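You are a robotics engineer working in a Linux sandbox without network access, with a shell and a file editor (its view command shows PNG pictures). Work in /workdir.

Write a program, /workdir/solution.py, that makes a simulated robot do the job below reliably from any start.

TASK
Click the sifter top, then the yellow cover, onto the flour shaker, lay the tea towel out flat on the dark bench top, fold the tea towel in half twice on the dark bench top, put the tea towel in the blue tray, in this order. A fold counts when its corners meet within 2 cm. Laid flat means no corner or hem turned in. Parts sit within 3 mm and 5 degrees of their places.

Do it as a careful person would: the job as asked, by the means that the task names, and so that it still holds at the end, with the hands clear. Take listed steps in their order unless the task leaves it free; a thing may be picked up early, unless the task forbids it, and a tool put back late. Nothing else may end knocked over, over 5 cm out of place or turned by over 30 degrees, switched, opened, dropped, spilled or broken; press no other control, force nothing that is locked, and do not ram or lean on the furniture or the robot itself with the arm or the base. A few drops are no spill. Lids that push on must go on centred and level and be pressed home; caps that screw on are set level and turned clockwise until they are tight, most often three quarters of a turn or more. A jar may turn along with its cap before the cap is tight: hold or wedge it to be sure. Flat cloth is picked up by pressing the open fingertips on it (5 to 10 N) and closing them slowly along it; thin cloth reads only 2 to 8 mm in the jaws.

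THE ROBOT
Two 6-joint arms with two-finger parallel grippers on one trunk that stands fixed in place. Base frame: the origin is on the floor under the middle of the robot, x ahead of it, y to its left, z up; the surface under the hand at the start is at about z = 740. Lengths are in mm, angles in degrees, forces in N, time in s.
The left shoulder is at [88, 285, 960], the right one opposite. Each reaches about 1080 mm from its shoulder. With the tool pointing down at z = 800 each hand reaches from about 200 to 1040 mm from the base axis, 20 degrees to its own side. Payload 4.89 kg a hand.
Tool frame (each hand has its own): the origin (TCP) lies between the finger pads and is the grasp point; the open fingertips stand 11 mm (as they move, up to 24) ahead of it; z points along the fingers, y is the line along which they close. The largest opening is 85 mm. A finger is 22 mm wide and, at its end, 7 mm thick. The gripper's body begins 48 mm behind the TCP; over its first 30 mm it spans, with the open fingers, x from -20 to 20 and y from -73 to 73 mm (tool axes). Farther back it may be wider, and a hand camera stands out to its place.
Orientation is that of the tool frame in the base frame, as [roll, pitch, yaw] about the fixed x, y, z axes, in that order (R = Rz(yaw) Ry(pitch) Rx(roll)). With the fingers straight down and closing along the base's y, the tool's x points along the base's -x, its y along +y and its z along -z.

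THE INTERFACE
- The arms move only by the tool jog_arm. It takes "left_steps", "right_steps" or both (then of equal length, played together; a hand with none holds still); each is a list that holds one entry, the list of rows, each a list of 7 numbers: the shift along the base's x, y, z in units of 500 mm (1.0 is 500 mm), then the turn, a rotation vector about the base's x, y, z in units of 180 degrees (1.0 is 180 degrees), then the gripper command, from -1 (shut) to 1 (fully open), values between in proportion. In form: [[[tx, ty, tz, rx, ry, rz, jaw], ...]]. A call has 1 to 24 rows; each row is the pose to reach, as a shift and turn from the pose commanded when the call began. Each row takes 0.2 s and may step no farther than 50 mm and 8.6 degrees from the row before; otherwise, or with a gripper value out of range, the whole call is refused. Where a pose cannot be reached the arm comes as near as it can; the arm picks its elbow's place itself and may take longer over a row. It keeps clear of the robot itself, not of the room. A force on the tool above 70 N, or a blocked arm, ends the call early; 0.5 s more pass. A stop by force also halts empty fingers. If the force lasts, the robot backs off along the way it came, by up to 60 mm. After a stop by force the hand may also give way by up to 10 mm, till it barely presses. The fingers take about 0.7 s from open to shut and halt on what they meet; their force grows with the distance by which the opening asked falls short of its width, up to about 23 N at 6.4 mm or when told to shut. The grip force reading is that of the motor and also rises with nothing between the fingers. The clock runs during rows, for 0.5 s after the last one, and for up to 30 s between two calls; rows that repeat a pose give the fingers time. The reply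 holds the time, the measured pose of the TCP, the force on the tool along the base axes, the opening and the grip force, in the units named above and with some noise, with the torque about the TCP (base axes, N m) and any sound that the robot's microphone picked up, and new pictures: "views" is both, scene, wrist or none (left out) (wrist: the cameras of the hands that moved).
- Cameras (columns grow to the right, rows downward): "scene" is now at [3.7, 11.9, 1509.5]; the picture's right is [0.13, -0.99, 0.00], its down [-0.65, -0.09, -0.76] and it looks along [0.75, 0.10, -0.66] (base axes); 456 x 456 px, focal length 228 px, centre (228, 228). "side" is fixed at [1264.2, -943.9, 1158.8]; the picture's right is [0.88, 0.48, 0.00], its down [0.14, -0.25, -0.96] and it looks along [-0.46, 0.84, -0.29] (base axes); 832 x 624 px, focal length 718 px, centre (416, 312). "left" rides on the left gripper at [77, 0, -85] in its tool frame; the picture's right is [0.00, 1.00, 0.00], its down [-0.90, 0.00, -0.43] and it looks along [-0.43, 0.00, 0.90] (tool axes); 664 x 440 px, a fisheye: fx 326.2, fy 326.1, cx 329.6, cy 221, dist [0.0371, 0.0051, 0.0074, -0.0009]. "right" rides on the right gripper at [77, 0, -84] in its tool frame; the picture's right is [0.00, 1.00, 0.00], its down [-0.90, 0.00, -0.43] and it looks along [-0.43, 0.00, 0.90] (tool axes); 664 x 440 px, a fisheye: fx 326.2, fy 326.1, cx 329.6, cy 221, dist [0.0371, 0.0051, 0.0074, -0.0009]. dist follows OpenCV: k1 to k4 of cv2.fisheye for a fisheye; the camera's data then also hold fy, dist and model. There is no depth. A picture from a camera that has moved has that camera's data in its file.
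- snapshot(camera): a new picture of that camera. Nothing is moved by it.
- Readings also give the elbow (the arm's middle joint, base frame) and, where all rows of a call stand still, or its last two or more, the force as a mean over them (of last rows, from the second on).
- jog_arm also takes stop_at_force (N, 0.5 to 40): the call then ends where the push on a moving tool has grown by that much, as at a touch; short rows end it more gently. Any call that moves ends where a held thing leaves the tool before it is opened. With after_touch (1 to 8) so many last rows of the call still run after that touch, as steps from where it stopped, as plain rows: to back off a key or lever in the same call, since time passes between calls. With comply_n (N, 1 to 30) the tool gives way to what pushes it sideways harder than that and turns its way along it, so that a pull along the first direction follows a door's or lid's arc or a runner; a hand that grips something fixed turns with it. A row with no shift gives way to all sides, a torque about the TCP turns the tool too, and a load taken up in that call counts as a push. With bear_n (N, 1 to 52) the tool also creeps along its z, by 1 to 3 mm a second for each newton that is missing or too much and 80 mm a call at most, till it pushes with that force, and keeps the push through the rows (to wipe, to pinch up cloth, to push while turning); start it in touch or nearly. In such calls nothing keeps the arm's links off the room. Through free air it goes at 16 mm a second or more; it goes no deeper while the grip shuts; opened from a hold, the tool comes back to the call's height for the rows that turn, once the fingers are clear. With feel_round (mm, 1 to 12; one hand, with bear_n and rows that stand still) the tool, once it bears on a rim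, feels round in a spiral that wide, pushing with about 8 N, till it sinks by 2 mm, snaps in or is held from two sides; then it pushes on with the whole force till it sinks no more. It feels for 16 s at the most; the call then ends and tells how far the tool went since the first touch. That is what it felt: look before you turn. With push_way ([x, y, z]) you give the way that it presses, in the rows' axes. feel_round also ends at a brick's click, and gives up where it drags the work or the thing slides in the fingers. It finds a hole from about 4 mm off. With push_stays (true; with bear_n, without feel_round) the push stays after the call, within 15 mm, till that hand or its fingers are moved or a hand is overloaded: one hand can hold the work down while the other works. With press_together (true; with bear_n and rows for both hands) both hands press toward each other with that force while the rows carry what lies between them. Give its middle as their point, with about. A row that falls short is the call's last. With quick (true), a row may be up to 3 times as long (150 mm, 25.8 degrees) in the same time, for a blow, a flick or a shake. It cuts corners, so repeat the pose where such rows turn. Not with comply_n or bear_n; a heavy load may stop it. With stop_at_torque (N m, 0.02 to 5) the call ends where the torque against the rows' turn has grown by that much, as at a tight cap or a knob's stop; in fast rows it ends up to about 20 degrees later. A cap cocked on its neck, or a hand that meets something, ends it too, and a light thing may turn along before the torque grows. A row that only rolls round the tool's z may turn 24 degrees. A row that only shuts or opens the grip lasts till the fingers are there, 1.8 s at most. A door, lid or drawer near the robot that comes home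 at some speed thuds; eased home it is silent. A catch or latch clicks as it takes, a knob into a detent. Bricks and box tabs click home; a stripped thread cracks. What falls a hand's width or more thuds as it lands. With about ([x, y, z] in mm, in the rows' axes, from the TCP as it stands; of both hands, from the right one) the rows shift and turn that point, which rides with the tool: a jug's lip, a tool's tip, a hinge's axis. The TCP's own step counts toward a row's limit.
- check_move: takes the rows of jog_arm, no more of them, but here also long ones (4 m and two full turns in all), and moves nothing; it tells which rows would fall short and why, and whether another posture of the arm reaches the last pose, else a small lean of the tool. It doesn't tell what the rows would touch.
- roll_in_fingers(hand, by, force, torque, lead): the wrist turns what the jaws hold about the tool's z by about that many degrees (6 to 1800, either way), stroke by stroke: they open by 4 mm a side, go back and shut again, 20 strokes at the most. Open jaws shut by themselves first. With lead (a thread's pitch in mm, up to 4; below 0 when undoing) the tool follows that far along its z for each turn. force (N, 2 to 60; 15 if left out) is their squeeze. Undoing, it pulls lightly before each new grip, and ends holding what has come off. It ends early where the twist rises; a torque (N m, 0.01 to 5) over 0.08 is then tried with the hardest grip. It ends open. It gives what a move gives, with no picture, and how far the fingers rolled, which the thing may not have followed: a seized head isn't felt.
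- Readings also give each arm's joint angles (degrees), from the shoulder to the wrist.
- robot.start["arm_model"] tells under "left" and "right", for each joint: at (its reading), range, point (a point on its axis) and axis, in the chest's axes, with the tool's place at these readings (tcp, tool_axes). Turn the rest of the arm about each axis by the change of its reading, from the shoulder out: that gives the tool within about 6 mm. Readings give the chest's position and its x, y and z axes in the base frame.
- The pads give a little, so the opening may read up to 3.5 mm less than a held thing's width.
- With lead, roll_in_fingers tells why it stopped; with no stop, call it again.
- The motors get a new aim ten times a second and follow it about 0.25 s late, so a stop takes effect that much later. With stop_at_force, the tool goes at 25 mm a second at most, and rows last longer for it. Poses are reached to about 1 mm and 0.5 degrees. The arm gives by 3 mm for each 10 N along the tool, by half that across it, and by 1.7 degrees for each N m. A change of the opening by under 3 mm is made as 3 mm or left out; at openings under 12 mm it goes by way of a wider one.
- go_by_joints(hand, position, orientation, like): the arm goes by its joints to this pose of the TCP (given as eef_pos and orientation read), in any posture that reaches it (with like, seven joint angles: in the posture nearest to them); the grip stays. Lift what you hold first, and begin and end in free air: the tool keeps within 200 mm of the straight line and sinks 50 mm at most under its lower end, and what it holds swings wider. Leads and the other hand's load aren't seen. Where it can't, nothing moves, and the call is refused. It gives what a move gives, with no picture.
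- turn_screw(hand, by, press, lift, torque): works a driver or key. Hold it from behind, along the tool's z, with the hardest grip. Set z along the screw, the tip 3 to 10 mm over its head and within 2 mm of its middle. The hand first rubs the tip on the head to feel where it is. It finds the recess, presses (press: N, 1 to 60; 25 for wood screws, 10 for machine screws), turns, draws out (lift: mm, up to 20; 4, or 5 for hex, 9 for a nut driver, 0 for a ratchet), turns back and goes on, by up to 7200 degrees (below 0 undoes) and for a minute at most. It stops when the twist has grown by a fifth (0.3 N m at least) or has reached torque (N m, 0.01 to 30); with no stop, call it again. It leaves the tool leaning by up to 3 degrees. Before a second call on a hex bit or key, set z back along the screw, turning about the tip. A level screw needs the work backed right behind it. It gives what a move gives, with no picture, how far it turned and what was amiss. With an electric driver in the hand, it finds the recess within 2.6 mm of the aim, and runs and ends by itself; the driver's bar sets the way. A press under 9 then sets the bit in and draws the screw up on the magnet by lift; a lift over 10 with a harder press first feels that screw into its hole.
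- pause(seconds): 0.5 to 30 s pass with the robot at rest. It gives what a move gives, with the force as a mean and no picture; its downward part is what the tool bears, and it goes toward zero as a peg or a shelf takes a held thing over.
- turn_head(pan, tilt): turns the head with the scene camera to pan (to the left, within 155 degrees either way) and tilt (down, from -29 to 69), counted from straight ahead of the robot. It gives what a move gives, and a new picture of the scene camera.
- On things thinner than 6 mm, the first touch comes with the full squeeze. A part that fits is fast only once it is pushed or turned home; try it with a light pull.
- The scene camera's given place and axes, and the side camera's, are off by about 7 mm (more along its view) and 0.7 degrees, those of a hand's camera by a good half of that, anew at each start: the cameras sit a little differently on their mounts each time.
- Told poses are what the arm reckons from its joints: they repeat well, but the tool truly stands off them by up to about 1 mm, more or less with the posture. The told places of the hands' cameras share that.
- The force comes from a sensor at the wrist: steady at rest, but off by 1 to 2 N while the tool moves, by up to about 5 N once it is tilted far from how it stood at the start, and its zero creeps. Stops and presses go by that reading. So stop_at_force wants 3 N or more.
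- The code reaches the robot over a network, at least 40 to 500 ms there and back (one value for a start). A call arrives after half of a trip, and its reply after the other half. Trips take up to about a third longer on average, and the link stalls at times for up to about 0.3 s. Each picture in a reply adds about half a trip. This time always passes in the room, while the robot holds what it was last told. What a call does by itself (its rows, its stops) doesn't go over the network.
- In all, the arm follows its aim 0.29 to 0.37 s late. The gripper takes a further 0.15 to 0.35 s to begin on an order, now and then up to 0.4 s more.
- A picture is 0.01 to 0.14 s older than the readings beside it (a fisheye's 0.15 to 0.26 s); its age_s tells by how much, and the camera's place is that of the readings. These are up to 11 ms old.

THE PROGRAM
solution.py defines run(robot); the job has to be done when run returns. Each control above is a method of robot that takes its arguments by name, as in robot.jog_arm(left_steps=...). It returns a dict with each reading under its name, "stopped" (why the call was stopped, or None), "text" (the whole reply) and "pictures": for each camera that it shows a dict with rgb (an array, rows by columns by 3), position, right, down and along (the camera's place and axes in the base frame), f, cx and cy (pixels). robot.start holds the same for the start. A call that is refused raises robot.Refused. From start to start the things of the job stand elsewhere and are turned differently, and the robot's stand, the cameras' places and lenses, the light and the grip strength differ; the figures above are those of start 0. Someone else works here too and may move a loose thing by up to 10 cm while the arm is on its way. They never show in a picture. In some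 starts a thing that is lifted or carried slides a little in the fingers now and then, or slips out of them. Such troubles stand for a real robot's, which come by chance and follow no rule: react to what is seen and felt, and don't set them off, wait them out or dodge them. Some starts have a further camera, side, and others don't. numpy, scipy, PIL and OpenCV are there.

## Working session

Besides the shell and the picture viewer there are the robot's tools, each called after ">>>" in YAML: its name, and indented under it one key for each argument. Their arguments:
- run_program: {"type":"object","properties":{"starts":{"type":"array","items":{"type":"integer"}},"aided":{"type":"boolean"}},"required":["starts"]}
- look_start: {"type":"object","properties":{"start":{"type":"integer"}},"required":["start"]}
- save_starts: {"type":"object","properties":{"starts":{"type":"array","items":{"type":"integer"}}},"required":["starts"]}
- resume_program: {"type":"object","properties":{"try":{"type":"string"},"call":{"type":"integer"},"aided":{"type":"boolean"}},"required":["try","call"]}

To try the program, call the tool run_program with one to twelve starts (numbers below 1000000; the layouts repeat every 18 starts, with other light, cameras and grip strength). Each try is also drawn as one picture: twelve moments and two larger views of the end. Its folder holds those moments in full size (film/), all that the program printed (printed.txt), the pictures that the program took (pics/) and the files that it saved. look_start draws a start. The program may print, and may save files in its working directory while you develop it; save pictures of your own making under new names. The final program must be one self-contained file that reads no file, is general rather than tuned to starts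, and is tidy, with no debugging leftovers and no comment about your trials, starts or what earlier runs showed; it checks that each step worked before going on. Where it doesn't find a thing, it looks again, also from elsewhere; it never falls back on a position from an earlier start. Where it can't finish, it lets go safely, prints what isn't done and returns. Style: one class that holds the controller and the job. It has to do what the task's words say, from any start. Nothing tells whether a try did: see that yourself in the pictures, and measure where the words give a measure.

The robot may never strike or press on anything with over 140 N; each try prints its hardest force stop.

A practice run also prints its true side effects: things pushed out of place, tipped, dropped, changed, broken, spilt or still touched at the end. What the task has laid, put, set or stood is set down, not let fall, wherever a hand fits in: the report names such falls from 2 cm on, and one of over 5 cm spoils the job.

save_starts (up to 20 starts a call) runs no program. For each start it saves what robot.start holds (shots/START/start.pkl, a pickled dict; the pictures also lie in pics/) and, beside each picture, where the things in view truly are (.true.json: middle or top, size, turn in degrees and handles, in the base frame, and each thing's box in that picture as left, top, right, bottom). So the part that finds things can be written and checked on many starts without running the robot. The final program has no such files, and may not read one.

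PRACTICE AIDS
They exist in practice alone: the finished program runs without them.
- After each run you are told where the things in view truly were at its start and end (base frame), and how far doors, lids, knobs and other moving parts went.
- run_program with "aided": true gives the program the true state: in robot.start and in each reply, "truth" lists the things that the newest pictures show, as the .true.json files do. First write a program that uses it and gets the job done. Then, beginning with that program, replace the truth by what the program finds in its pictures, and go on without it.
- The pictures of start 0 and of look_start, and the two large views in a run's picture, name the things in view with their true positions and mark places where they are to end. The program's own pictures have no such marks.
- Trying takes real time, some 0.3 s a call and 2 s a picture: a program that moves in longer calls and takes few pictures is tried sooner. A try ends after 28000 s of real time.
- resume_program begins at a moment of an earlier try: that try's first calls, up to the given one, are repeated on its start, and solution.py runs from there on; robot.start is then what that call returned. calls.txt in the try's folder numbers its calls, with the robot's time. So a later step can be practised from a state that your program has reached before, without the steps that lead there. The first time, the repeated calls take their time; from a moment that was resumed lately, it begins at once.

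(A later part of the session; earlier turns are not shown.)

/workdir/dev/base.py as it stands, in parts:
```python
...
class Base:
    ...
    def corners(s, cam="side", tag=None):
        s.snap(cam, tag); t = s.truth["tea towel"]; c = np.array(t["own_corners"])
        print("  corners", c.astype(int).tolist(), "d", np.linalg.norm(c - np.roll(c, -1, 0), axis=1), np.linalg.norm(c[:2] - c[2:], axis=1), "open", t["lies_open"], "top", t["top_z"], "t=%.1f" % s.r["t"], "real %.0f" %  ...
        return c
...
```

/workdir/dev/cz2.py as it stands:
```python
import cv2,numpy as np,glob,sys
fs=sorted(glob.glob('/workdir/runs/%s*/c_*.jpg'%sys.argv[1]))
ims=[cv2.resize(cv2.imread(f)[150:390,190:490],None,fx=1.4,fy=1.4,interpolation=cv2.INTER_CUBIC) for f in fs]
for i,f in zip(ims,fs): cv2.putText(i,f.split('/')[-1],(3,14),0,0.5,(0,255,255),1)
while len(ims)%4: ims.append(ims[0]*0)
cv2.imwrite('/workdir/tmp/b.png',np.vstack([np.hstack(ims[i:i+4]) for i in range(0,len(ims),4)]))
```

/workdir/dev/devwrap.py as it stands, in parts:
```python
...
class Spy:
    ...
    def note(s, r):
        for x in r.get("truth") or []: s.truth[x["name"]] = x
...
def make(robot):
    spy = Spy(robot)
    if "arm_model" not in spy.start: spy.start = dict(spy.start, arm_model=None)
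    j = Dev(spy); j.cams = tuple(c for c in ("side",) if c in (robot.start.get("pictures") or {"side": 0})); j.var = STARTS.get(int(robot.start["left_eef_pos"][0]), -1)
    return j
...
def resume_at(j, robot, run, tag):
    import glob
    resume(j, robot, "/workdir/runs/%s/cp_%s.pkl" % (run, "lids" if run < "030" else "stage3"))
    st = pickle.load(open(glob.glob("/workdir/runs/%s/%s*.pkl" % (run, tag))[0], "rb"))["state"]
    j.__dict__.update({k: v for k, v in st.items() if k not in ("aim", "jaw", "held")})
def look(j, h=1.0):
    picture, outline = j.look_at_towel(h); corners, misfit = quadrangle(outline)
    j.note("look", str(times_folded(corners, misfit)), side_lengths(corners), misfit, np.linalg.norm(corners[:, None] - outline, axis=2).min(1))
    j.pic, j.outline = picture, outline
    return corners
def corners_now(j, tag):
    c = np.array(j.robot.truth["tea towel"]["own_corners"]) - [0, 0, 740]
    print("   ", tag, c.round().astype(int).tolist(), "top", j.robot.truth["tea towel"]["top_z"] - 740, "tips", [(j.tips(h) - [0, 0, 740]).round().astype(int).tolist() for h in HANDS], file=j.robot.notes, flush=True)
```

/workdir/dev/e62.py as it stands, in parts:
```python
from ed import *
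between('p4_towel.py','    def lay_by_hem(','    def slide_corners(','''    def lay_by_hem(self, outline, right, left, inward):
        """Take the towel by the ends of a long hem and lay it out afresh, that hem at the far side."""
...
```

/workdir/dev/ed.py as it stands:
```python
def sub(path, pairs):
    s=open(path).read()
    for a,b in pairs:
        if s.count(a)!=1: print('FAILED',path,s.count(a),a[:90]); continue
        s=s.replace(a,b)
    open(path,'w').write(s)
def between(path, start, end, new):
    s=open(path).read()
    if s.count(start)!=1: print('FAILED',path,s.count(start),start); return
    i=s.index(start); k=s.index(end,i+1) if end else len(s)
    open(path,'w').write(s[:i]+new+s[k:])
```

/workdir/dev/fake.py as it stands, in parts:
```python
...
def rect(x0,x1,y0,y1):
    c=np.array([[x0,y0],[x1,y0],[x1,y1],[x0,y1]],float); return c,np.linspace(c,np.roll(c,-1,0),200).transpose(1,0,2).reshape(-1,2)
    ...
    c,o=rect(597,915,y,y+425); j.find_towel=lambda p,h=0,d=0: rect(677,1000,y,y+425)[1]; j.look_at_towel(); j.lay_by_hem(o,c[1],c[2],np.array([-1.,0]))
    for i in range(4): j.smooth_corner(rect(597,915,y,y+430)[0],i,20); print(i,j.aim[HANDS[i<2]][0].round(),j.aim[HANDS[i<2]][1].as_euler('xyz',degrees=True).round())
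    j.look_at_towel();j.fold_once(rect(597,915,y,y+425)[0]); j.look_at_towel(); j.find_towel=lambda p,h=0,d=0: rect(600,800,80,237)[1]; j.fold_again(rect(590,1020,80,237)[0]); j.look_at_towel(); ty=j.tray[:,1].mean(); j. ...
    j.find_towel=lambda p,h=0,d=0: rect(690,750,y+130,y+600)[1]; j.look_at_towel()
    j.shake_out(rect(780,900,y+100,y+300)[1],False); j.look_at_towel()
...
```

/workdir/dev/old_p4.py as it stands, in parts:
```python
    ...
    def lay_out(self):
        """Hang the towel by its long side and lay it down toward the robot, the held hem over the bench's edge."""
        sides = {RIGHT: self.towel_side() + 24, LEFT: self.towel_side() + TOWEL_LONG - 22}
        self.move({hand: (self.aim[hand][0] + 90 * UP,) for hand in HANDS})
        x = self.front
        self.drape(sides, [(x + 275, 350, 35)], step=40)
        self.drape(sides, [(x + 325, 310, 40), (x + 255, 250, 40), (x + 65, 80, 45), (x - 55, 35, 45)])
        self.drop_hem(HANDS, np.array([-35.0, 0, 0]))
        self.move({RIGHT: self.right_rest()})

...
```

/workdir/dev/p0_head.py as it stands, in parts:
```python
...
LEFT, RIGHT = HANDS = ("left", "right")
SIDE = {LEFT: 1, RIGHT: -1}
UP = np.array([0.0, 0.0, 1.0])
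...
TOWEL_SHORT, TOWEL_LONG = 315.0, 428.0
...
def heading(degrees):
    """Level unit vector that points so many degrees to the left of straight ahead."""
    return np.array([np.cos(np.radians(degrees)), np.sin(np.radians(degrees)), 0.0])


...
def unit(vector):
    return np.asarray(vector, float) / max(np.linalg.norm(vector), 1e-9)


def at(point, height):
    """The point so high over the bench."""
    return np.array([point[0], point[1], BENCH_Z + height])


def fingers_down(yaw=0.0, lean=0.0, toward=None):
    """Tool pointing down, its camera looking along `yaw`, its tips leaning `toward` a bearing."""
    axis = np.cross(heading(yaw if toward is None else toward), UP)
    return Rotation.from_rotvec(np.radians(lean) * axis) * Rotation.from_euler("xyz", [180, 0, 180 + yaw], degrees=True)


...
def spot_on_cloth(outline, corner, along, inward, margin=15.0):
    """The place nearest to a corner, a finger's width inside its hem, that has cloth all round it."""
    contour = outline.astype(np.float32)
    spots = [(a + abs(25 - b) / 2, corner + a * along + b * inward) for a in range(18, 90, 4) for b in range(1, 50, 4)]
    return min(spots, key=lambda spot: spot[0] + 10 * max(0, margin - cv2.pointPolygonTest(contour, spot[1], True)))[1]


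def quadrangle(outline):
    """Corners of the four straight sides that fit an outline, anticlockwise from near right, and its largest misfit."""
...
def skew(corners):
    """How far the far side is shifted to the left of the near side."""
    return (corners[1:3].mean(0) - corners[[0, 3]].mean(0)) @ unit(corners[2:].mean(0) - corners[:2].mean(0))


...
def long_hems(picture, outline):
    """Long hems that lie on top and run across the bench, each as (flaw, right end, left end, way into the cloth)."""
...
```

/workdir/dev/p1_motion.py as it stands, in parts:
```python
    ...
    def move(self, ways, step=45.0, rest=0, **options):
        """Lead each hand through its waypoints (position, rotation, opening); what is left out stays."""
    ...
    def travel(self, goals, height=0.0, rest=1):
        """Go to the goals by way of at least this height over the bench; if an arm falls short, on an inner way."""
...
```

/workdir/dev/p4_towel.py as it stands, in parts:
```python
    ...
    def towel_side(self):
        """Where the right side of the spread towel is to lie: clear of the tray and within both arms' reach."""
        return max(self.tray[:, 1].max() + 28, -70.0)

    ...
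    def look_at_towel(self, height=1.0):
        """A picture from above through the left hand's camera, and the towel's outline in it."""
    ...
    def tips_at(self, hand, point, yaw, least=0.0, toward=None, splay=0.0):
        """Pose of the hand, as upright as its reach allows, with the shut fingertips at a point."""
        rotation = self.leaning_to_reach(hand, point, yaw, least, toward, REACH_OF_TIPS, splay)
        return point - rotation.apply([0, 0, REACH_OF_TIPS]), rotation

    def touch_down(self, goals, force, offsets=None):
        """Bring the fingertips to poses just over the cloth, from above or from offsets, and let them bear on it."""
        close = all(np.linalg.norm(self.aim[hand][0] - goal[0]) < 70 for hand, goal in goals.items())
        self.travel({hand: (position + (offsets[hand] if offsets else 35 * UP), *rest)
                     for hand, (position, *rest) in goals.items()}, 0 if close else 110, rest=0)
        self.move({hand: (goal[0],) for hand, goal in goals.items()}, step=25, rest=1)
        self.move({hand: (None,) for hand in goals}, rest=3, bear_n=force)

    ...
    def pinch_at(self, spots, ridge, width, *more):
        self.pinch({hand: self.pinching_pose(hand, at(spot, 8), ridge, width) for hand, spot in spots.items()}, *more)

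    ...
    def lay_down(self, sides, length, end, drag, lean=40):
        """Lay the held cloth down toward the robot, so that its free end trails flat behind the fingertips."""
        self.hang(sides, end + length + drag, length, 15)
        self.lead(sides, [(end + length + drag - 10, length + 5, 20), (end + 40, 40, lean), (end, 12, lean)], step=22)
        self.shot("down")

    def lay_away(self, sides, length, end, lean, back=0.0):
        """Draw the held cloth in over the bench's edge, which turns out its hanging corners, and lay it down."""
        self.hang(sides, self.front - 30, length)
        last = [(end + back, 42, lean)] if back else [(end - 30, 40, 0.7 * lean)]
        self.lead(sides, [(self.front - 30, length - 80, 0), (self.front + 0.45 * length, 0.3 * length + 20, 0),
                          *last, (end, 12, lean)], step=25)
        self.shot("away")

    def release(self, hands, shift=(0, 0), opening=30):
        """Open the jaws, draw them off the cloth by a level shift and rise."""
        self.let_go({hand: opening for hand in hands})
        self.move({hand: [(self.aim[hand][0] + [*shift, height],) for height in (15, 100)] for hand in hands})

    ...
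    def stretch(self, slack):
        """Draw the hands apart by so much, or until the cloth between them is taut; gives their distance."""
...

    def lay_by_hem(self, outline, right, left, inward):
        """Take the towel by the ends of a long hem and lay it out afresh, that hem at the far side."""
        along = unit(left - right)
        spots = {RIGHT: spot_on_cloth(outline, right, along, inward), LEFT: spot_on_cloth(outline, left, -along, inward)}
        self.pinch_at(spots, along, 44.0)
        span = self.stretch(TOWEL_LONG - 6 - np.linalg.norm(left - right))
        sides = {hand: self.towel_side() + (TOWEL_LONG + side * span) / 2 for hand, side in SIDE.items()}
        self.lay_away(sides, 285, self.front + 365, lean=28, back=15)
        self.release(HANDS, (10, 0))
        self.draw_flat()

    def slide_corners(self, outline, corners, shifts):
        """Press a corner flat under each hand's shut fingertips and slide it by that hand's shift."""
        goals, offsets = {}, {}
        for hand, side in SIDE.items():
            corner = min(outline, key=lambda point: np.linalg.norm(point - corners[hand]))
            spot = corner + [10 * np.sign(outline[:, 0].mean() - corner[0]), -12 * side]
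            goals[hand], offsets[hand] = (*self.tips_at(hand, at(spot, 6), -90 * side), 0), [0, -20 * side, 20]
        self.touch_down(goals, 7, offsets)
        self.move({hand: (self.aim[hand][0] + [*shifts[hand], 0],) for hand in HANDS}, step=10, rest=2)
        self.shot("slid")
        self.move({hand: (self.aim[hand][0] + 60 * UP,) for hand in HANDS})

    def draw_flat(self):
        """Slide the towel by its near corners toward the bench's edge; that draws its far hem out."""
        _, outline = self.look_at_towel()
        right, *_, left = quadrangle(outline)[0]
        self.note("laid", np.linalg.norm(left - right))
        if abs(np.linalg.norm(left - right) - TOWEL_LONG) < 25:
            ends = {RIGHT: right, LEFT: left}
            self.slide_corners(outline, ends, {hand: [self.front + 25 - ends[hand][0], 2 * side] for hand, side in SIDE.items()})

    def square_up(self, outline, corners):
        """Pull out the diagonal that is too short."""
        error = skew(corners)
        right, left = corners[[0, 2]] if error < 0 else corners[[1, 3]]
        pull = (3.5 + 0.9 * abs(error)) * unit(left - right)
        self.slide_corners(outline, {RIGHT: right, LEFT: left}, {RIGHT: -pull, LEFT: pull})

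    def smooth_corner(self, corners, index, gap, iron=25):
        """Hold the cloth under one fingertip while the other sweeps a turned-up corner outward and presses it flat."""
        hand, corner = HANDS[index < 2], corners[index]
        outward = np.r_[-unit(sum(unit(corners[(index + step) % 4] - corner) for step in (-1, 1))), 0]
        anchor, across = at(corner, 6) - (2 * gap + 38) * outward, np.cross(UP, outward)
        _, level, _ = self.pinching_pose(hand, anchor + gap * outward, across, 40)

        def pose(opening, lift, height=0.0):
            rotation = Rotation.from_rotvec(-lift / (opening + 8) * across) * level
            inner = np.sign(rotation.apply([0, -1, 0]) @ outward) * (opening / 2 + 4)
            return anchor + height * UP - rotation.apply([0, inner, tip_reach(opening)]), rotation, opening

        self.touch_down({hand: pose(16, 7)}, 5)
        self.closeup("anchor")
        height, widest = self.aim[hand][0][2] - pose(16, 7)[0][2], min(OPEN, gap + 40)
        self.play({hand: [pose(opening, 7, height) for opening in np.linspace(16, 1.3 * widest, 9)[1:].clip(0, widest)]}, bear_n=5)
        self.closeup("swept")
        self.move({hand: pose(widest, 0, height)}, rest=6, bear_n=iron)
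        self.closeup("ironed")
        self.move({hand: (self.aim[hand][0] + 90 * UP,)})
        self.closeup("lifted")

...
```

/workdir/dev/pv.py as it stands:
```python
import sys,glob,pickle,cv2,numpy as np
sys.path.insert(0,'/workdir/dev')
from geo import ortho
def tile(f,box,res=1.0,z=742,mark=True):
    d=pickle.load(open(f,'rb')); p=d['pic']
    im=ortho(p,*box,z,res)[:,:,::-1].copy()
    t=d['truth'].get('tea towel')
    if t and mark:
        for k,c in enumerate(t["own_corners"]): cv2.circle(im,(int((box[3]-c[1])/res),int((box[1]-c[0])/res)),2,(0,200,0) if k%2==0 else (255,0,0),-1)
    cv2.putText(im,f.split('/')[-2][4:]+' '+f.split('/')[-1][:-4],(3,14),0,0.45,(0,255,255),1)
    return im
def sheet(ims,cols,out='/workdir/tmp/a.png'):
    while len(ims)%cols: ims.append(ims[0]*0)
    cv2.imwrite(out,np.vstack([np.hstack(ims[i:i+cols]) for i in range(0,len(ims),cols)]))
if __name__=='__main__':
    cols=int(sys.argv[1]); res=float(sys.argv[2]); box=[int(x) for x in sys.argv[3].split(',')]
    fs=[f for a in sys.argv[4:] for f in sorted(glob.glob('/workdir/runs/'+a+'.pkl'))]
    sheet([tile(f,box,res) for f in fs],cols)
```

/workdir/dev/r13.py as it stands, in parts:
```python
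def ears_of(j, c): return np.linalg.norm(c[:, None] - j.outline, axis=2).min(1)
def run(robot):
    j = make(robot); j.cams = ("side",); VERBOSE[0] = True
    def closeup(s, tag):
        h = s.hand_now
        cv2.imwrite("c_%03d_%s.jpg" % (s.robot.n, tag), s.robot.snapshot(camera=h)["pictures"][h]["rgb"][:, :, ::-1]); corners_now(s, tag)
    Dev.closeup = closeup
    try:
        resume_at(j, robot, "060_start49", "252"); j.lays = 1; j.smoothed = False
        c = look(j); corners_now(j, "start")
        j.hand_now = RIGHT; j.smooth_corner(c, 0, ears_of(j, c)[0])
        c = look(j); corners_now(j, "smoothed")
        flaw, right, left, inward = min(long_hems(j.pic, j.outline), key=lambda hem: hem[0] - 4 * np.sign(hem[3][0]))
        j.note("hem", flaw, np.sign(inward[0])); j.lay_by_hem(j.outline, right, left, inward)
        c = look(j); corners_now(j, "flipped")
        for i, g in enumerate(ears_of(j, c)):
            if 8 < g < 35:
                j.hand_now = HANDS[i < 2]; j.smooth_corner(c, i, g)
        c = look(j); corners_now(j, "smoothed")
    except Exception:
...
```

View /workdir/tmp/b.png

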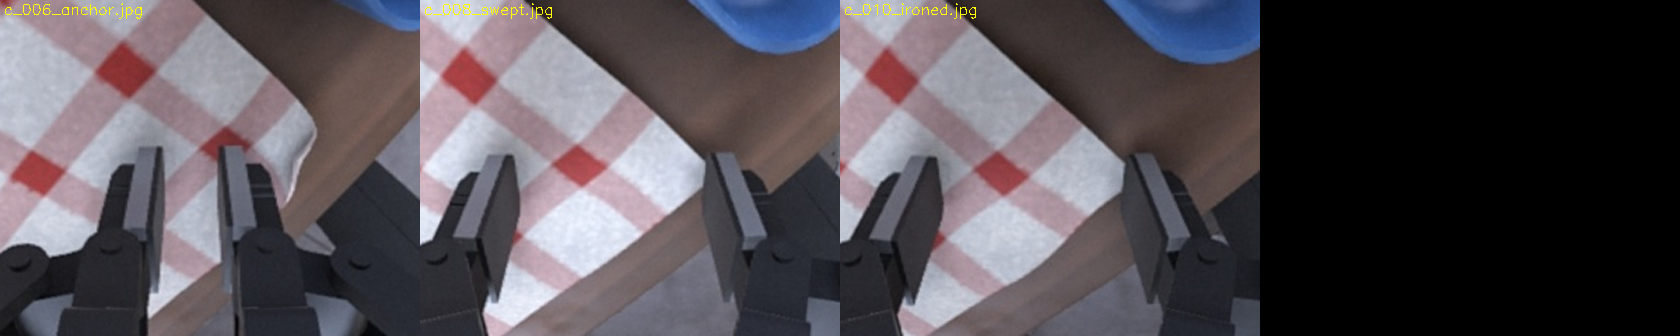

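View /workdir/tmp/a.png

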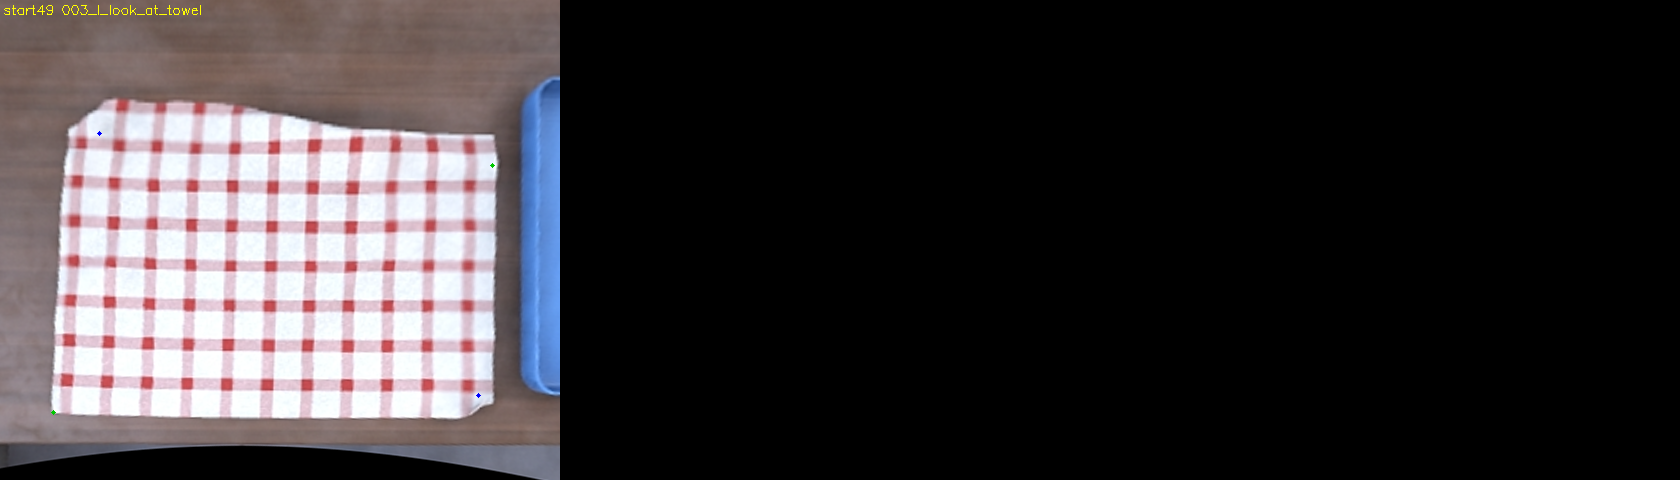

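```bash
cd /workdir/dev; grep -h "held thing" ../runs/0[3-6]*/log.txt | cut -c1-230 | tail -12
```

```text
19 t=28.7 <lambda>>click_on>seat_lid {'stop_at_force': 5} | l [645.5, 507.6, 874.9] F[-0.8, -0.8, -0.3] w35.0 g2.1 ['stopped in row 1 (left hand): the held thing left the tool; the commanded pose is now the measured one']
39 t=355.6 trial {} | l [801.9, 176.1, 796.1] F[-1.3, -1.0, -1.8] w53.1 g0.2 ['stopped in row 1 (left hand): the held thing left the tool; the commanded pose is now the measured one']
100 t=211.7 pinch_at>pinch>slide_fingers {'bear_n': 6} | r [777.2, 185.5, 768.5] F[-0.2, -0.2, 1.9] w0.0 g34.8 ['stopped in row 8 (right hand): the held thing left the tool; the commanded pose is now the measured one']
268 t=579.1 pinch_at>pinch>slide_fingers {'bear_n': 6} | l [970.4, 430.8, 767.4] F[0.8, 0.1, 2.3] w5.7 g1.0 ['stopped in row 5 (left hand): the held thing left the tool; the commanded pose is now the measured one']
131 t=322.1 lay_by_hem>pinch_at>pinch {} | l [613.6, 503.6, 771.4] F[-0.5, -0.6, 1.1] w3.1 g28.1 | r [770.5, 183.3, 772.3] F[1.5, -2.5, 0.6] w1.6 g28.1 ['stopped in row 5 (right hand): the held thing left the tool; the commanded p
18 t=579.7 pinch_at>pinch>touch_down {'bear_n': 7} | l [606.0, 285.5, 763.9] F[-0.3, 0.1, 2.9] w42.4 g0.3 | r [652.4, -82.0, 792.3] F[0.8, 0.6, 5.7] w44.4 g1.0 ['stopped in row 4 (right hand): the held thing left the tool; the com
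12 t=565.6 smooth_corner {} | r [626.0, -26.9, 838.4] F[0.3, 0.2, -1.1] w54.5 g0.1 ['stopped in row 2 (right hand): the held thing left the tool; the commanded pose is now the measured one']
```

```bash
cd /workdir/dev; python3 - <<'E'
from ed import *
sub('p4_towel.py',[("""        self.move({hand: pose(widest, 0, height)}, rest=6, bear_n=iron)
        self.closeup("ironed")
""","""        self.move({hand: pose(widest, 0, height)}, rest=20, bear_n=iron)
        self.move({hand: (None,)}, rest=20, bear_n=iron)
        self.closeup("ironed")
        self.move({hand: (self.aim[hand][0] + 15 * UP,)}, rest=2, stop_at_force=40)
""")])
E
./mk.sh p0_head.py p1_motion.py p2_vision.py p3_lids.py p4_towel.py p5_job.py devwrap.py r13.py
```

```text
ok
```

>>> resume_program:
  try: "060_start49"
  call: 252
  aided: true

```text
start 49: the program ran to its end; ended at 700 s after 75 calls; force stops 0; side effects: none; picture: runs/063_start49/film.png
truly, at the start (base frame, mm): flour shaker middle [899.0, 462.0, 784.0], turned 29.0 degrees; sifter top middle [710.0, 516.0, 751.0], turned -3.0 degrees; shaker cover middle [823.0, 612.0, 747.0], turned -24.0 degrees; tea towel middle [829.0, 247.0, 761.0], its own corners [[829.0, 364.0, 741.0], [812.0, 261.0, 741.0], [906.0, 131.0, 741.0], [835.0, 216.0, 780.0]], 18% lying open; dark bench top top [885.0, 150.0, 740.0], turned -90.0 degrees; linen tray top [780.0, -195.0, 744.0], turned -90.0 degrees
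truly, at the end (base frame, mm): flour shaker middle [924.0, 622.0, 784.0], turned 29.0 degrees; sifter top middle [924.0, 622.0, 831.0], turned -3.0 degrees; shaker cover middle [924.0, 622.0, 841.0], turned -24.0 degrees; tea towel middle [758.0, 149.0, 741.0], its own corners [[607.0, -72.0, 744.0], [877.0, -53.0, 757.0], [857.0, 365.0, 744.0], [619.0, 353.0, 761.0]], 90% lying open; dark bench top top [885.0, 150.0, 740.0], turned -90.0 degrees; linen tray top [780.0, -195.0, 744.0], turned -90.0 degrees; blue tray middle [780.0, -195.0, 755.0], turned -90.0 degrees
```

```bash
cd /workdir/dev; cut -c1-130 ../runs/063*/notes.txt; python3 cz2.py 063;  python3 pv.py 3 1 540,1020,-120,440 '063_start49/0*'
```

```text
look #3 t551 None [276,431,325,441] 30 [14,3,30,4] | open 0.94 top 22 sides [231 425 282 394]
    start [[855, -52, 1], [625, -38, 18], [608, 387, 1], [887, 341, 1]] top 22.0 tips [[766, 201, 376], [745, -315, 326]]
    anchor [[855, -52, 1], [626, -38, 18], [608, 387, 1], [887, 341, 1]] top 22.0 tips [[766, 201, 376], [641, -14, 5]]
    swept [[855, -51, 1], [605, -49, 7], [608, 387, 1], [887, 341, 1]] top 22.0 tips [[766, 201, 376], [628, -27, 2]]
    ironed [[855, -51, 1], [604, -49, 0], [608, 387, 1], [887, 341, 1]] top 21.0 tips [[766, 201, 376], [629, -26, -3]]
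    lifted [[855, -51, 1], [613, -43, 19], [608, 387, 1], [887, 341, 1]] top 22.0 tips [[766, 201, 376], [627, -27, 91]]
look #18 t581 None [276,430,325,440] 30 [7,2,30,3] | open 0.94 top 22 sides [242 430 282 393]
    smoothed [[855, -51, 1], [613, -43, 19], [608, 387, 1], [887, 341, 1]] top 22.0 tips [[765, 201, 376], [745, -315, 326]]
hem #18 t581 2 1 
slack #23 t598 [32,12] 
pinch #24 t600 [28,34] [24,34] 
stretch #28 t605 14 True 373 
    hang [[543, -68, 51], [543, -45, 336], [537, 367, 309], [523, 335, 79]] top 336.0 tips [[546, 352, 321], [545, -22, 320]]
    away [[700, -69, 4], [930, -44, 26], [940, 362, 2], [729, 341, 20]] top 27.0 tips [[940, 351, 12], [940, -21, 12]]
laid #39 t627 435 | open 0.88 top 20 sides [245 412 227 411]
    slid [[604, -71, 0], [850, -46, 20], [858, 367, 4], [627, 350, 1]] top 20.0 tips [[631, 342, 2], [615, -58, 2]]
look #48 t646 None [282,434,285,438] 19 [2,11,1,19] | open 0.90 top 20 sides [245 412 227 416]
    flipped [[605, -70, 4], [849, -46, 20], [857, 366, 4], [630, 346, 11]] top 20.0 tips [[764, 201, 373], [745, -315, 326]]
    anchor [[605, -70, 4], [849, -45, 7], [857, 366, 3], [630, 346, 11]] top 14.0 tips [[764, 201, 373], [850, -31, 7]]
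    swept [[606, -71, 4], [875, -57, 17], [857, 365, 3], [630, 346, 11]] top 17.0 tips [[764, 201, 373], [863, -44, 2]]
    ironed [[608, -72, 4], [876, -58, 13], [857, 365, 3], [631, 345, 11]] top 13.0 tips [[764, 201, 373], [865, -44, -2]]
    lifted [[608, -72, 4], [877, -54, 17], [857, 365, 4], [631, 345, 11]] top 17.0 tips [[764, 201, 373], [865, -44, 89]]
    anchor [[608, -72, 4], [877, -54, 17], [857, 365, 4], [631, 345, 11]] top 17.0 tips [[649, 323, 7], [865, -44, 89]]
    swept [[607, -72, 4], [877, -53, 17], [857, 365, 4], [607, 364, 8]] top 17.0 tips [[634, 338, 0], [865, -44, 89]]
    ironed [[607, -72, 4], [877, -53, 17], [857, 365, 4], [606, 364, 0]] top 17.0 tips [[635, 338, -4], [865, -44, 89]]
    lifted [[607, -72, 4], [877, -53, 17], [857, 365, 4], [619, 353, 21]] top 21.0 tips [[633, 338, 89], [865, -44, 89]]
look #75 t700 None [283,434,284,439] 14 [1,3,2,14] | open 0.90 top 21 sides [270 418 238 425]
    smoothed [[607, -72, 4], [877, -53, 17], [857, 365, 4], [619, 353, 21]] top 21.0 tips [[765, 201, 376], [745, -315, 326]]
```

View /workdir/tmp/a.png

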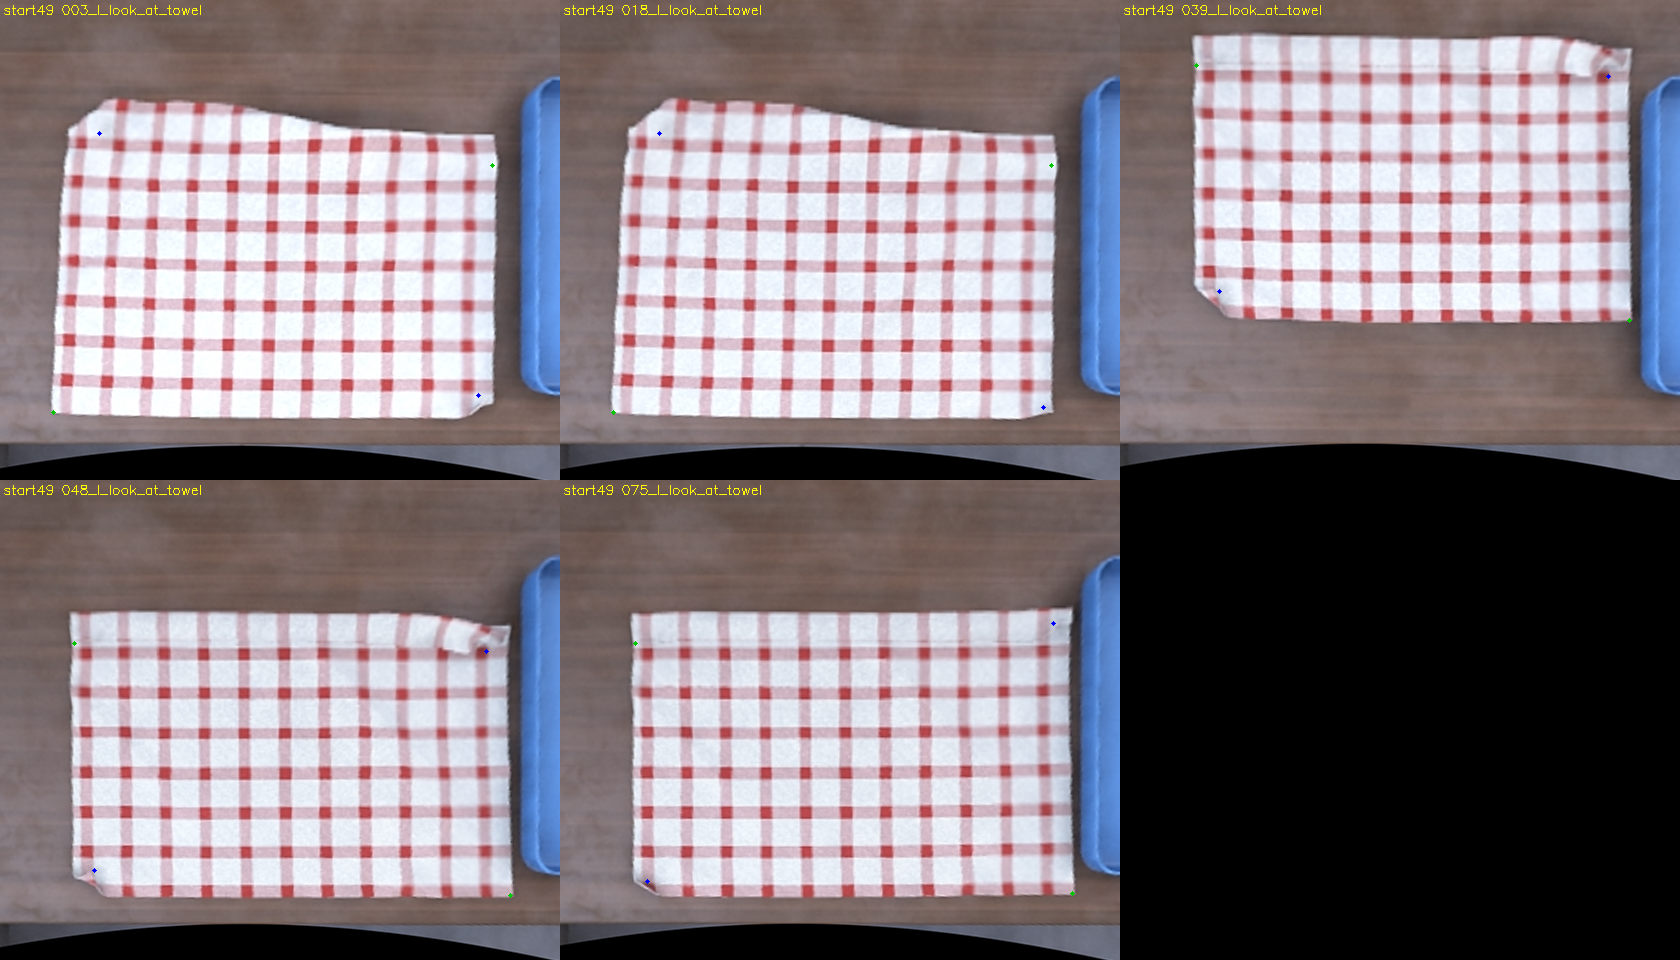

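```bash
cd /workdir/dev; cat > e64.py <<'E'
from ed import *
between('p4_towel.py','    def lay_by_hem(','    def smooth_corner(','''    def lay_by_hem(self, outline, right, left, inward):
        """Take the towel by the ends of a long hem and lay it out afresh, the same face up."""
        along = unit(left - right)
        spots = {RIGHT: spot_on_cloth(outline, right, along, inward), LEFT: spot_on_cloth(outline, left, -along, inward)}
        self.pinch_at(spots, along, 44.0)
        span = self.stretch(TOWEL_LONG - 6 - np.linalg.norm(left - right))
        sides = {hand: self.towel_side() + (TOWEL_LONG + side * span) / 2 for hand, side in SIDE.items()}
        if inward[0] > 0:
            self.lay_down(sides, 285, self.front + 25, 70, lean=25)
            self.release(HANDS, (-20, 0))
        else:
            self.lay_away(sides, 285, self.front + 365, lean=28, back=15)
            self.release(HANDS, (10, 0))
            self.draw_flat()

    def slide(self, spots, shifts):
        """Press the cloth flat toward its sides under each hand's shut fingertips and slide it by that hand's shift."""
        self.touch_down({hand: (*self.tips_at(hand, at(spots[hand] - [0, 12 * side], 6), -90 * side), 0) for hand, side in SIDE.items()},
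                        7, {hand: [0, -20 * side, 20] for hand, side in SIDE.items()})
        self.move({hand: (self.aim[hand][0] + [*shifts[hand], 0],) for hand in HANDS}, step=10, rest=2)
        self.shot("slid")
        self.move({hand: (self.aim[hand][0] + 60 * UP,) for hand in HANDS})

    def slide_corners(self, outline, corners, shifts):
        tips = {hand: min(outline, key=lambda point: np.linalg.norm(point - corner)) for hand, corner in corners.items()}
        self.slide({hand: tip + [10 * np.sign(outline[:, 0].mean() - tip[0]), 0] for hand, tip in tips.items()}, shifts)

    def draw_flat(self):
        """Slide the towel by its near corners toward the bench's edge; that draws its far hem out."""
        _, outline = self.look_at_towel()
        right, *_, left = quadrangle(outline)[0]
        self.note("laid", np.linalg.norm(left - right))
        if abs(np.linalg.norm(left - right) - TOWEL_LONG) < 25:
            ends = {RIGHT: right, LEFT: left}
            self.slide_corners(outline, ends, {hand: [self.front + 25 - ends[hand][0], 2 * side] for hand, side in SIDE.items()})

    def square_up(self, outline, corners):
        """Pull out the diagonal that is too short."""
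        error = skew(corners)
        right, left = corners[[0, 2]] if error < 0 else corners[[1, 3]]
        pull = (3.5 + 0.9 * abs(error)) * unit(left - right)
        self.slide_corners(outline, {RIGHT: right, LEFT: left}, {RIGHT: -pull, LEFT: pull})

    def drop_near_hem(self, outline, corners):
        """Slide the near hem out over the bench's edge, so that what is turned under falls open, and draw it back."""
        near, far = dict(zip((RIGHT, LEFT), corners[[0, 3]])), dict(zip((RIGHT, LEFT), corners[1:3]))
        shifts = {hand: np.array([self.front - 80 - near[hand][0], 0]) for hand in HANDS}
        self.slide({hand: near[hand] + 95 * unit(far[hand] - near[hand]) - [0, 10 * side] for hand, side in SIDE.items()}, shifts)
        self.slide_corners(outline + (shifts[LEFT] + shifts[RIGHT]) / 2, {hand: far[hand] + shifts[hand] for hand in HANDS},
                           {hand: [self.front + 25 + TOWEL_SHORT - far[hand][0] - shifts[hand][0], 2 * side] for hand, side in SIDE.items()})

    def turn_round(self, corners):
        """Turn the spread towel half round in two strokes, each under two fingertips on one of its diagonals."""
        start, roomy = corners.mean(0), np.array([self.front + 190, self.tray[:, 1].max() + 280])
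        for first in (126, 144):
            ways = {hand: [(*self.tips_at(hand, at(start + (roomy - start) * min(1, turn / 30), 6)
                                          + (210 + min(turn, 12) / 4) * side * heading(first - turn), 45 - turn), 0)
                           for turn in range(0, 91, 6)] for hand, side in SIDE.items()}
            self.touch_down({hand: way[0] for hand, way in ways.items()}, 5)
            self.move({hand: [(position + (self.aim[hand][0] - way[0][0]) * UP, *rest) for position, *rest in way[1:]]
                       for hand, way in ways.items()}, rest=1, bear_n=5)
            self.shot("turned")
            self.move({hand: (self.aim[hand][0] + 60 * UP,) for hand in HANDS})
            start = roomy

''')
sub('p4_towel.py',[("""rest=20, bear_n=iron)
        self.move({hand: (None,)}, rest=20, bear_n=iron)
""","""rest=3, bear_n=12)
"""),("index, gap, iron=25)","index, gap)")])
E
python3 e64.py; cat > r13.py <<'E'
def run(robot):
    j = make(robot); j.cams = ("side",); VERBOSE[0] = True
    try:
        resume_at(j, robot, "060_start49", "252"); j.lays = 1; j.smoothed = False
        c = look(j); corners_now(j, "start")
        j.turn_round(c)
        c = look(j); corners_now(j, "turned")
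        j.drop_near_hem(j.outline, c)
        c = look(j); corners_now(j, "dropped")
    except Exception:
        print(traceback.format_exc()[-400:], file=j.robot.notes, flush=True)
E
./mk.sh p0_head.py p1_motion.py p2_vision.py p3_lids.py p4_towel.py p5_job.py devwrap.py r13.py; python3 - <<'E'
from ed import *
sub('fake.py',[("    for i in range(4): j.smooth_corner(rect(597,915,y,y+430)[0],i,20); print(i,j.aim[HANDS[i<2]][0].round(),j.aim[HANDS[i<2]][1].as_euler('xyz',degrees=True).round())\n","    for i in range(4): j.smooth_corner(rect(597,915,y,y+430)[0],i,20)\n    j.look_at_towel(); j.turn_round(rect(597,915,y,y+425)[0]); j.look_at_towel(); j.drop_near_hem(*rect(607,922,y+40,y+470)[::-1])\n")])
E
python3 fake.py 2>&1 | grep -v put_in_tray
```

```text
ok
013_start0 -70.0
  short right [908. -20. 770.] ['drop_near_hem', 'slide_corners', 'slide']
  short right [908. -20. 770.] ['drop_near_hem', 'slide_corners', 'slide']
  short right [908. -20. 770.] ['drop_near_hem', 'slide_corners', 'slide']
  short right [908. -20. 800.] ['drop_near_hem', 'slide_corners', 'slide']
  short right [908. -20. 830.] ['drop_near_hem', 'slide_corners', 'slide']
True
013_start2 -0.08497923242452998
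  short right [883.  30. 870.] ['smooth_corner']
  short right [868.  51. 770.] ['drop_near_hem', 'slide_corners', 'slide']
  short right [887.  50. 770.] ['drop_near_hem', 'slide_corners', 'slide']
  short right [906.  50. 770.] ['drop_near_hem', 'slide_corners', 'slide']
  short right [906.  50. 770.] ['drop_near_hem', 'slide_corners', 'slide']
  short right [906.  50. 770.] ['drop_near_hem', 'slide_corners', 'slide']
  short right [906.  50. 800.] ['drop_near_hem', 'slide_corners', 'slide']
  short right [906.  50. 830.] ['drop_near_hem', 'slide_corners', 'slide']
  short right [890.  18. 856.] ['look_at_towel']
True
```

>>> resume_program:
  try: "060_start49"
  call: 252
  aided: true

```text
start 49: the program ran to its end; ended at 604 s after 27 calls; force stops 0; side effects: none; picture: runs/064_start49/film.png
truly, at the start (base frame, mm): flour shaker middle [899.0, 462.0, 784.0], turned 29.0 degrees; sifter top middle [710.0, 516.0, 751.0], turned -3.0 degrees; shaker cover middle [823.0, 612.0, 747.0], turned -24.0 degrees; tea towel middle [829.0, 247.0, 761.0], its own corners [[829.0, 364.0, 741.0], [812.0, 261.0, 741.0], [906.0, 131.0, 741.0], [835.0, 216.0, 780.0]], 18% lying open; dark bench top top [885.0, 150.0, 740.0], turned -90.0 degrees; linen tray top [780.0, -195.0, 744.0], turned -90.0 degrees
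truly, at the end (base frame, mm): flour shaker middle [924.0, 622.0, 784.0], turned 29.0 degrees; sifter top middle [924.0, 622.0, 831.0], turned -3.0 degrees; shaker cover middle [924.0, 622.0, 841.0], turned -24.0 degrees; tea towel middle [676.0, 230.0, 746.0], its own corners [[574.0, 357.0, 716.0], [775.0, 414.0, 758.0], [826.0, 77.0, 741.0], [588.0, 90.0, 743.0]], 62% lying open; dark bench top top [885.0, 150.0, 740.0], turned -90.0 degrees; linen tray top [780.0, -195.0, 744.0], turned -90.0 degrees; blue tray middle [780.0, -195.0, 755.0], turned -90.0 degrees
```

```bash
cd /workdir/dev; cut -c1-130 ../runs/064*/notes.txt; python3 pv.py 3 1 540,1020,-120,480 '064_start49/0*'
```

```text
look #3 t551 None [276,431,325,441] 30 [14,3,30,5] | open 0.94 top 22 sides [231 425 282 394]
    start [[855, -52, 1], [625, -38, 18], [608, 387, 1], [887, 341, 1]] top 22.0 tips [[766, 201, 376], [745, -315, 326]]
    turned [[548, 99, 2], [569, 319, 17], [991, 352, 1], [939, 122, 1]] top 24.0 tips [[938, 329, 1], [594, 78, 3]]
    turned [[655, 358, 1], [883, 397, 18], [1011, 333, 1], [894, 110, 1]] top 39.0 tips [[891, 376, 1], [642, 32, 1]]
look #18 t583 None [298,285,294,331] 90 [27,90,1,28] | open 0.61 top 39 gaps [154, 229, 251, 299, 344, 356]
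    turned [[655, 358, 1], [878, 409, 18], [1011, 333, 1], [894, 110, 1]] top 39.0 tips [[765, 200, 374], [745, -315, 326]]
    slid [[574, 357, -24], [777, 414, 18], [826, 77, 1], [589, 91, 2]] top 39.0 tips [[590, 351, 1], [584, 133, 4]]
~~~~^^^^^^^^^^^^^^^^^^^^^^^^^^^^^^^^^^^^^^^^^^^^^^^^^^^^^^^^^^^^^^^^^^^
                 for hand, (position, *rest) in goals.items()}, 0 if close else 110, rest=0)
                 ^^^^^^^^^^^^^^^^^^^^^^^^^^^^^^^^^^^^^^^^^^^^^^^^^^^^^^^^^^^^^^^^^^^^^^^^^^^
  File "solution.py", line 338, in travel
    raise RuntimeError("an arm fell short of its goal")
RuntimeError: an arm fell short of its goal
```

View /workdir/tmp/a.png

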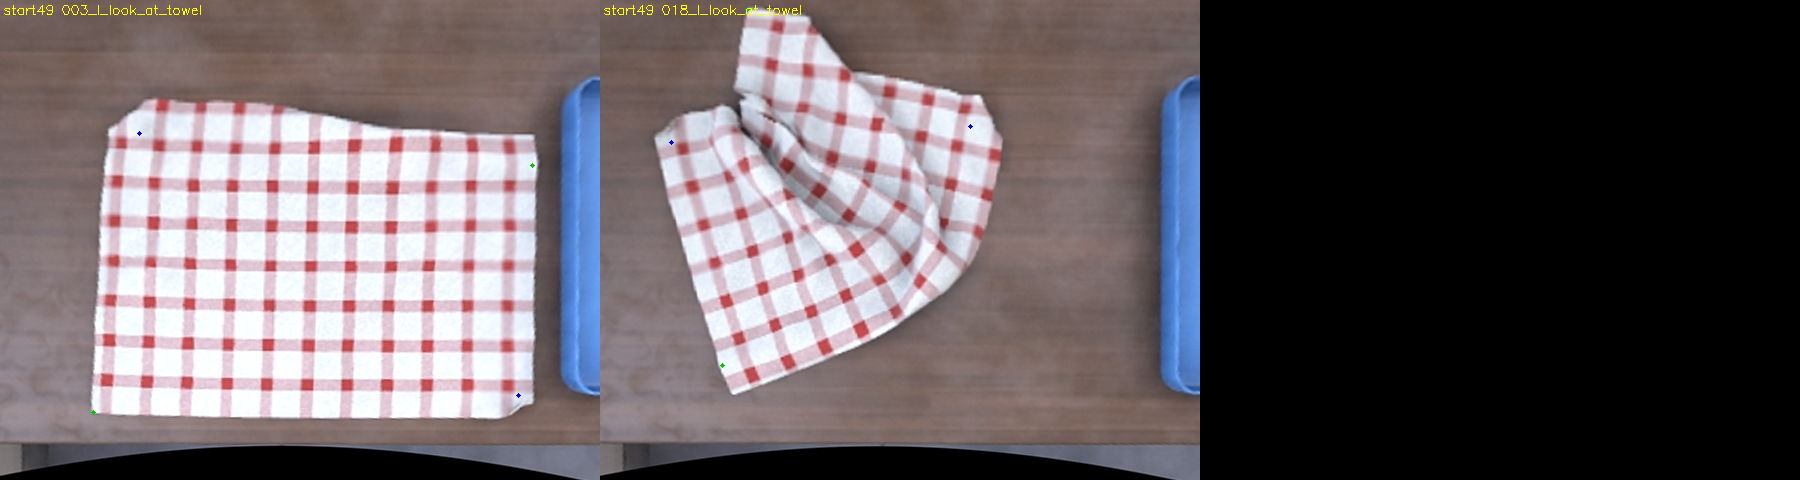

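```bash
cd /workdir/dev; cat > e65.py <<'E'
from ed import *
between('p4_towel.py','    def slide(','    def draw_flat(','''    def slide_corners(self, outline, corners, shifts):
        """Press a corner flat under each hand's shut fingertips and slide it by that hand's shift."""
        goals, offsets = {}, {}
        for hand, side in SIDE.items():
            corner = min(outline, key=lambda point: np.linalg.norm(point - corners[hand]))
            spot = corner + [10 * np.sign(outline[:, 0].mean() - corner[0]), -12 * side]
            goals[hand], offsets[hand] = (*self.tips_at(hand, at(spot, 6), -90 * side), 0), [0, -20 * side, 20]
        self.touch_down(goals, 7, offsets)
        self.move({hand: (self.aim[hand][0] + [*shifts[hand], 0],) for hand in HANDS}, step=10, rest=2)
        self.shot("slid")
        self.move({hand: (self.aim[hand][0] + 60 * UP,) for hand in HANDS})

''')
between('p4_towel.py','    def drop_near_hem(','    def smooth_corner(','''    def turn_round(self, corners):
        """Turn the spread towel half round under two fingertips on its diagonal; the hands change places on the way."""
        start, roomy = corners.mean(0), np.array([self.front + 192, self.tray[:, 1].max() + 280])
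        for first, last, yaw in ((126, -18, 60), (162, 126, 60)):
            ways = {hand: [(*self.tips_at(hand, at(start + (roomy - start) * min(1, turn / 30), 6)
                                          + 178 * side * heading(first - turn), yaw - turn), 0)
                           for turn in range(0, first - last + 1, 6)] for hand, side in SIDE.items()}
            self.travel({hand: (self.aim[hand][0] * [0, 0, 1] + [*roomy, 0] + [0, 160 * side, 0],) for hand, side in SIDE.items()}, 110, rest=0)
            self.touch_down({hand: way[0] for hand, way in ways.items()}, 5)
            self.move({hand: [(position + (self.aim[hand][0] - way[0][0]) * UP, *rest) for position, *rest in way[1:]]
                       for hand, way in ways.items()}, rest=1, bear_n=5)
            self.shot("turned")
            self.move({hand: (self.aim[hand][0] + 90 * UP,) for hand in HANDS})
            start = roomy

''')
sub('p4_towel.py',[("""            self.travel({hand: (self.aim[hand][0] * [0, 0, 1] + [*roomy, 0] + [0, 160 * side, 0],) for hand, side in SIDE.items()}, 110, rest=0)
""",""),
("""            self.move({hand: (self.aim[hand][0] + 90 * UP,) for hand in HANDS})
            start = roomy""","""            self.move({hand: [(self.aim[hand][0] + 90 * UP,), (at(roomy + [-40, 170 * side], 130), fingers_down(0, 20, 0))]
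                       for hand, side in SIDE.items()})
            start = roomy"""),
("for first, last, yaw in ((126, -18, 60), (162, 126, 60)):","for first, last in ((126, -18), (162, 126)):"),("heading(first - turn), yaw - turn), 0)","heading(first - turn), 60 - turn), 0)")])
sub('fake.py',[("; j.drop_near_hem(*rect(607,922,y+40,y+470)[::-1])","")])
E
python3 e65.py; cat > r13.py <<'E'
def run(robot):
    j = make(robot); j.cams = ("side",); VERBOSE[0] = True
    try:
        resume_at(j, robot, "060_start49", "252"); j.lays = 1; j.smoothed = False
        c = look(j); corners_now(j, "start")
        j.turn_round(c)
        c = look(j); corners_now(j, "turned")
        flaw, right, left, inward = min(long_hems(j.pic, j.outline), key=lambda hem: hem[0] + 4 * np.sign(hem[3][0]))
        j.note("hem", flaw, np.sign(inward[0])); j.lay_by_hem(j.outline, right, left, inward)
        c = look(j); corners_now(j, "laid")
    except Exception:
        print(traceback.format_exc()[-400:], file=j.robot.notes, flush=True)
E
./mk.sh p0_head.py p1_motion.py p2_vision.py p3_lids.py p4_towel.py p5_job.py devwrap.py r13.py; python3 fake.py 2>&1 | grep -v put_in_tray
```

```text
ok
013_start0 -70.0
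True
013_start2 -0.08497923242452998
  short right [883.  30. 870.] ['smooth_corner']
True
```

>>> resume_program:
  try: "060_start49"
  call: 252
  aided: true

```text
start 49: the program ran to its end; ended at 566 s after 10 calls; force stops 0; side effects: tea towel is still touched; picture: runs/065_start49/film.png
truly, at the start (base frame, mm): flour shaker middle [899.0, 462.0, 784.0], turned 29.0 degrees; sifter top middle [710.0, 516.0, 751.0], turned -3.0 degrees; shaker cover middle [823.0, 612.0, 747.0], turned -24.0 degrees; tea towel middle [829.0, 247.0, 761.0], its own corners [[829.0, 364.0, 741.0], [812.0, 261.0, 741.0], [906.0, 131.0, 741.0], [835.0, 216.0, 780.0]], 18% lying open; dark bench top top [885.0, 150.0, 740.0], turned -90.0 degrees; linen tray top [780.0, -195.0, 744.0], turned -90.0 degrees
truly, at the end (base frame, mm): flour shaker middle [924.0, 622.0, 784.0], turned 29.0 degrees; sifter top middle [924.0, 622.0, 831.0], turned -3.0 degrees; shaker cover middle [924.0, 622.0, 841.0], turned -24.0 degrees; tea towel middle [763.0, 198.0, 743.0], its own corners [[568.0, 304.0, 717.0], [735.0, 428.0, 759.0], [1018.0, 115.0, 741.0], [785.0, -9.0, 741.0]], 86% lying open; dark bench top top [885.0, 150.0, 740.0], turned -90.0 degrees; linen tray top [780.0, -195.0, 744.0], turned -90.0 degrees; blue tray middle [780.0, -195.0, 755.0], turned -90.0 degrees
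```

```bash
cd /workdir/dev; cut -c1-130 ../runs/065*/notes.txt; python3 pv.py 3 1 540,1020,-120,480 '065_start49/0*'
```

```text
look #3 t551 None [276,431,325,442] 30 [14,3,30,5] | open 0.94 top 22 sides [231 425 282 394]
    start [[855, -52, 1], [625, -38, 18], [608, 387, 1], [887, 341, 1]] top 22.0 tips [[766, 201, 376], [745, -315, 326]]
    turned [[568, 304, -23], [735, 428, 19], [1018, 115, 1], [785, -9, 1]] top 20.0 tips [[937, 148, 1], [599, 258, 3]]
s()})
               ^^^^^^^^^^^^^^^^^^^^^^^^^^^^^^^^
  File "solution.py", line 322, in move
    finished = self.play({hand: way + way[-1:] * rest for hand, way in rows.items()}, **options)
  File "solution.py", line 298, in play
    raise RuntimeError(stopped)
RuntimeError: stopped in row 1 (left hand): the arm was blocked (upper arm on the other arm); the commanded pose is now the measur
```

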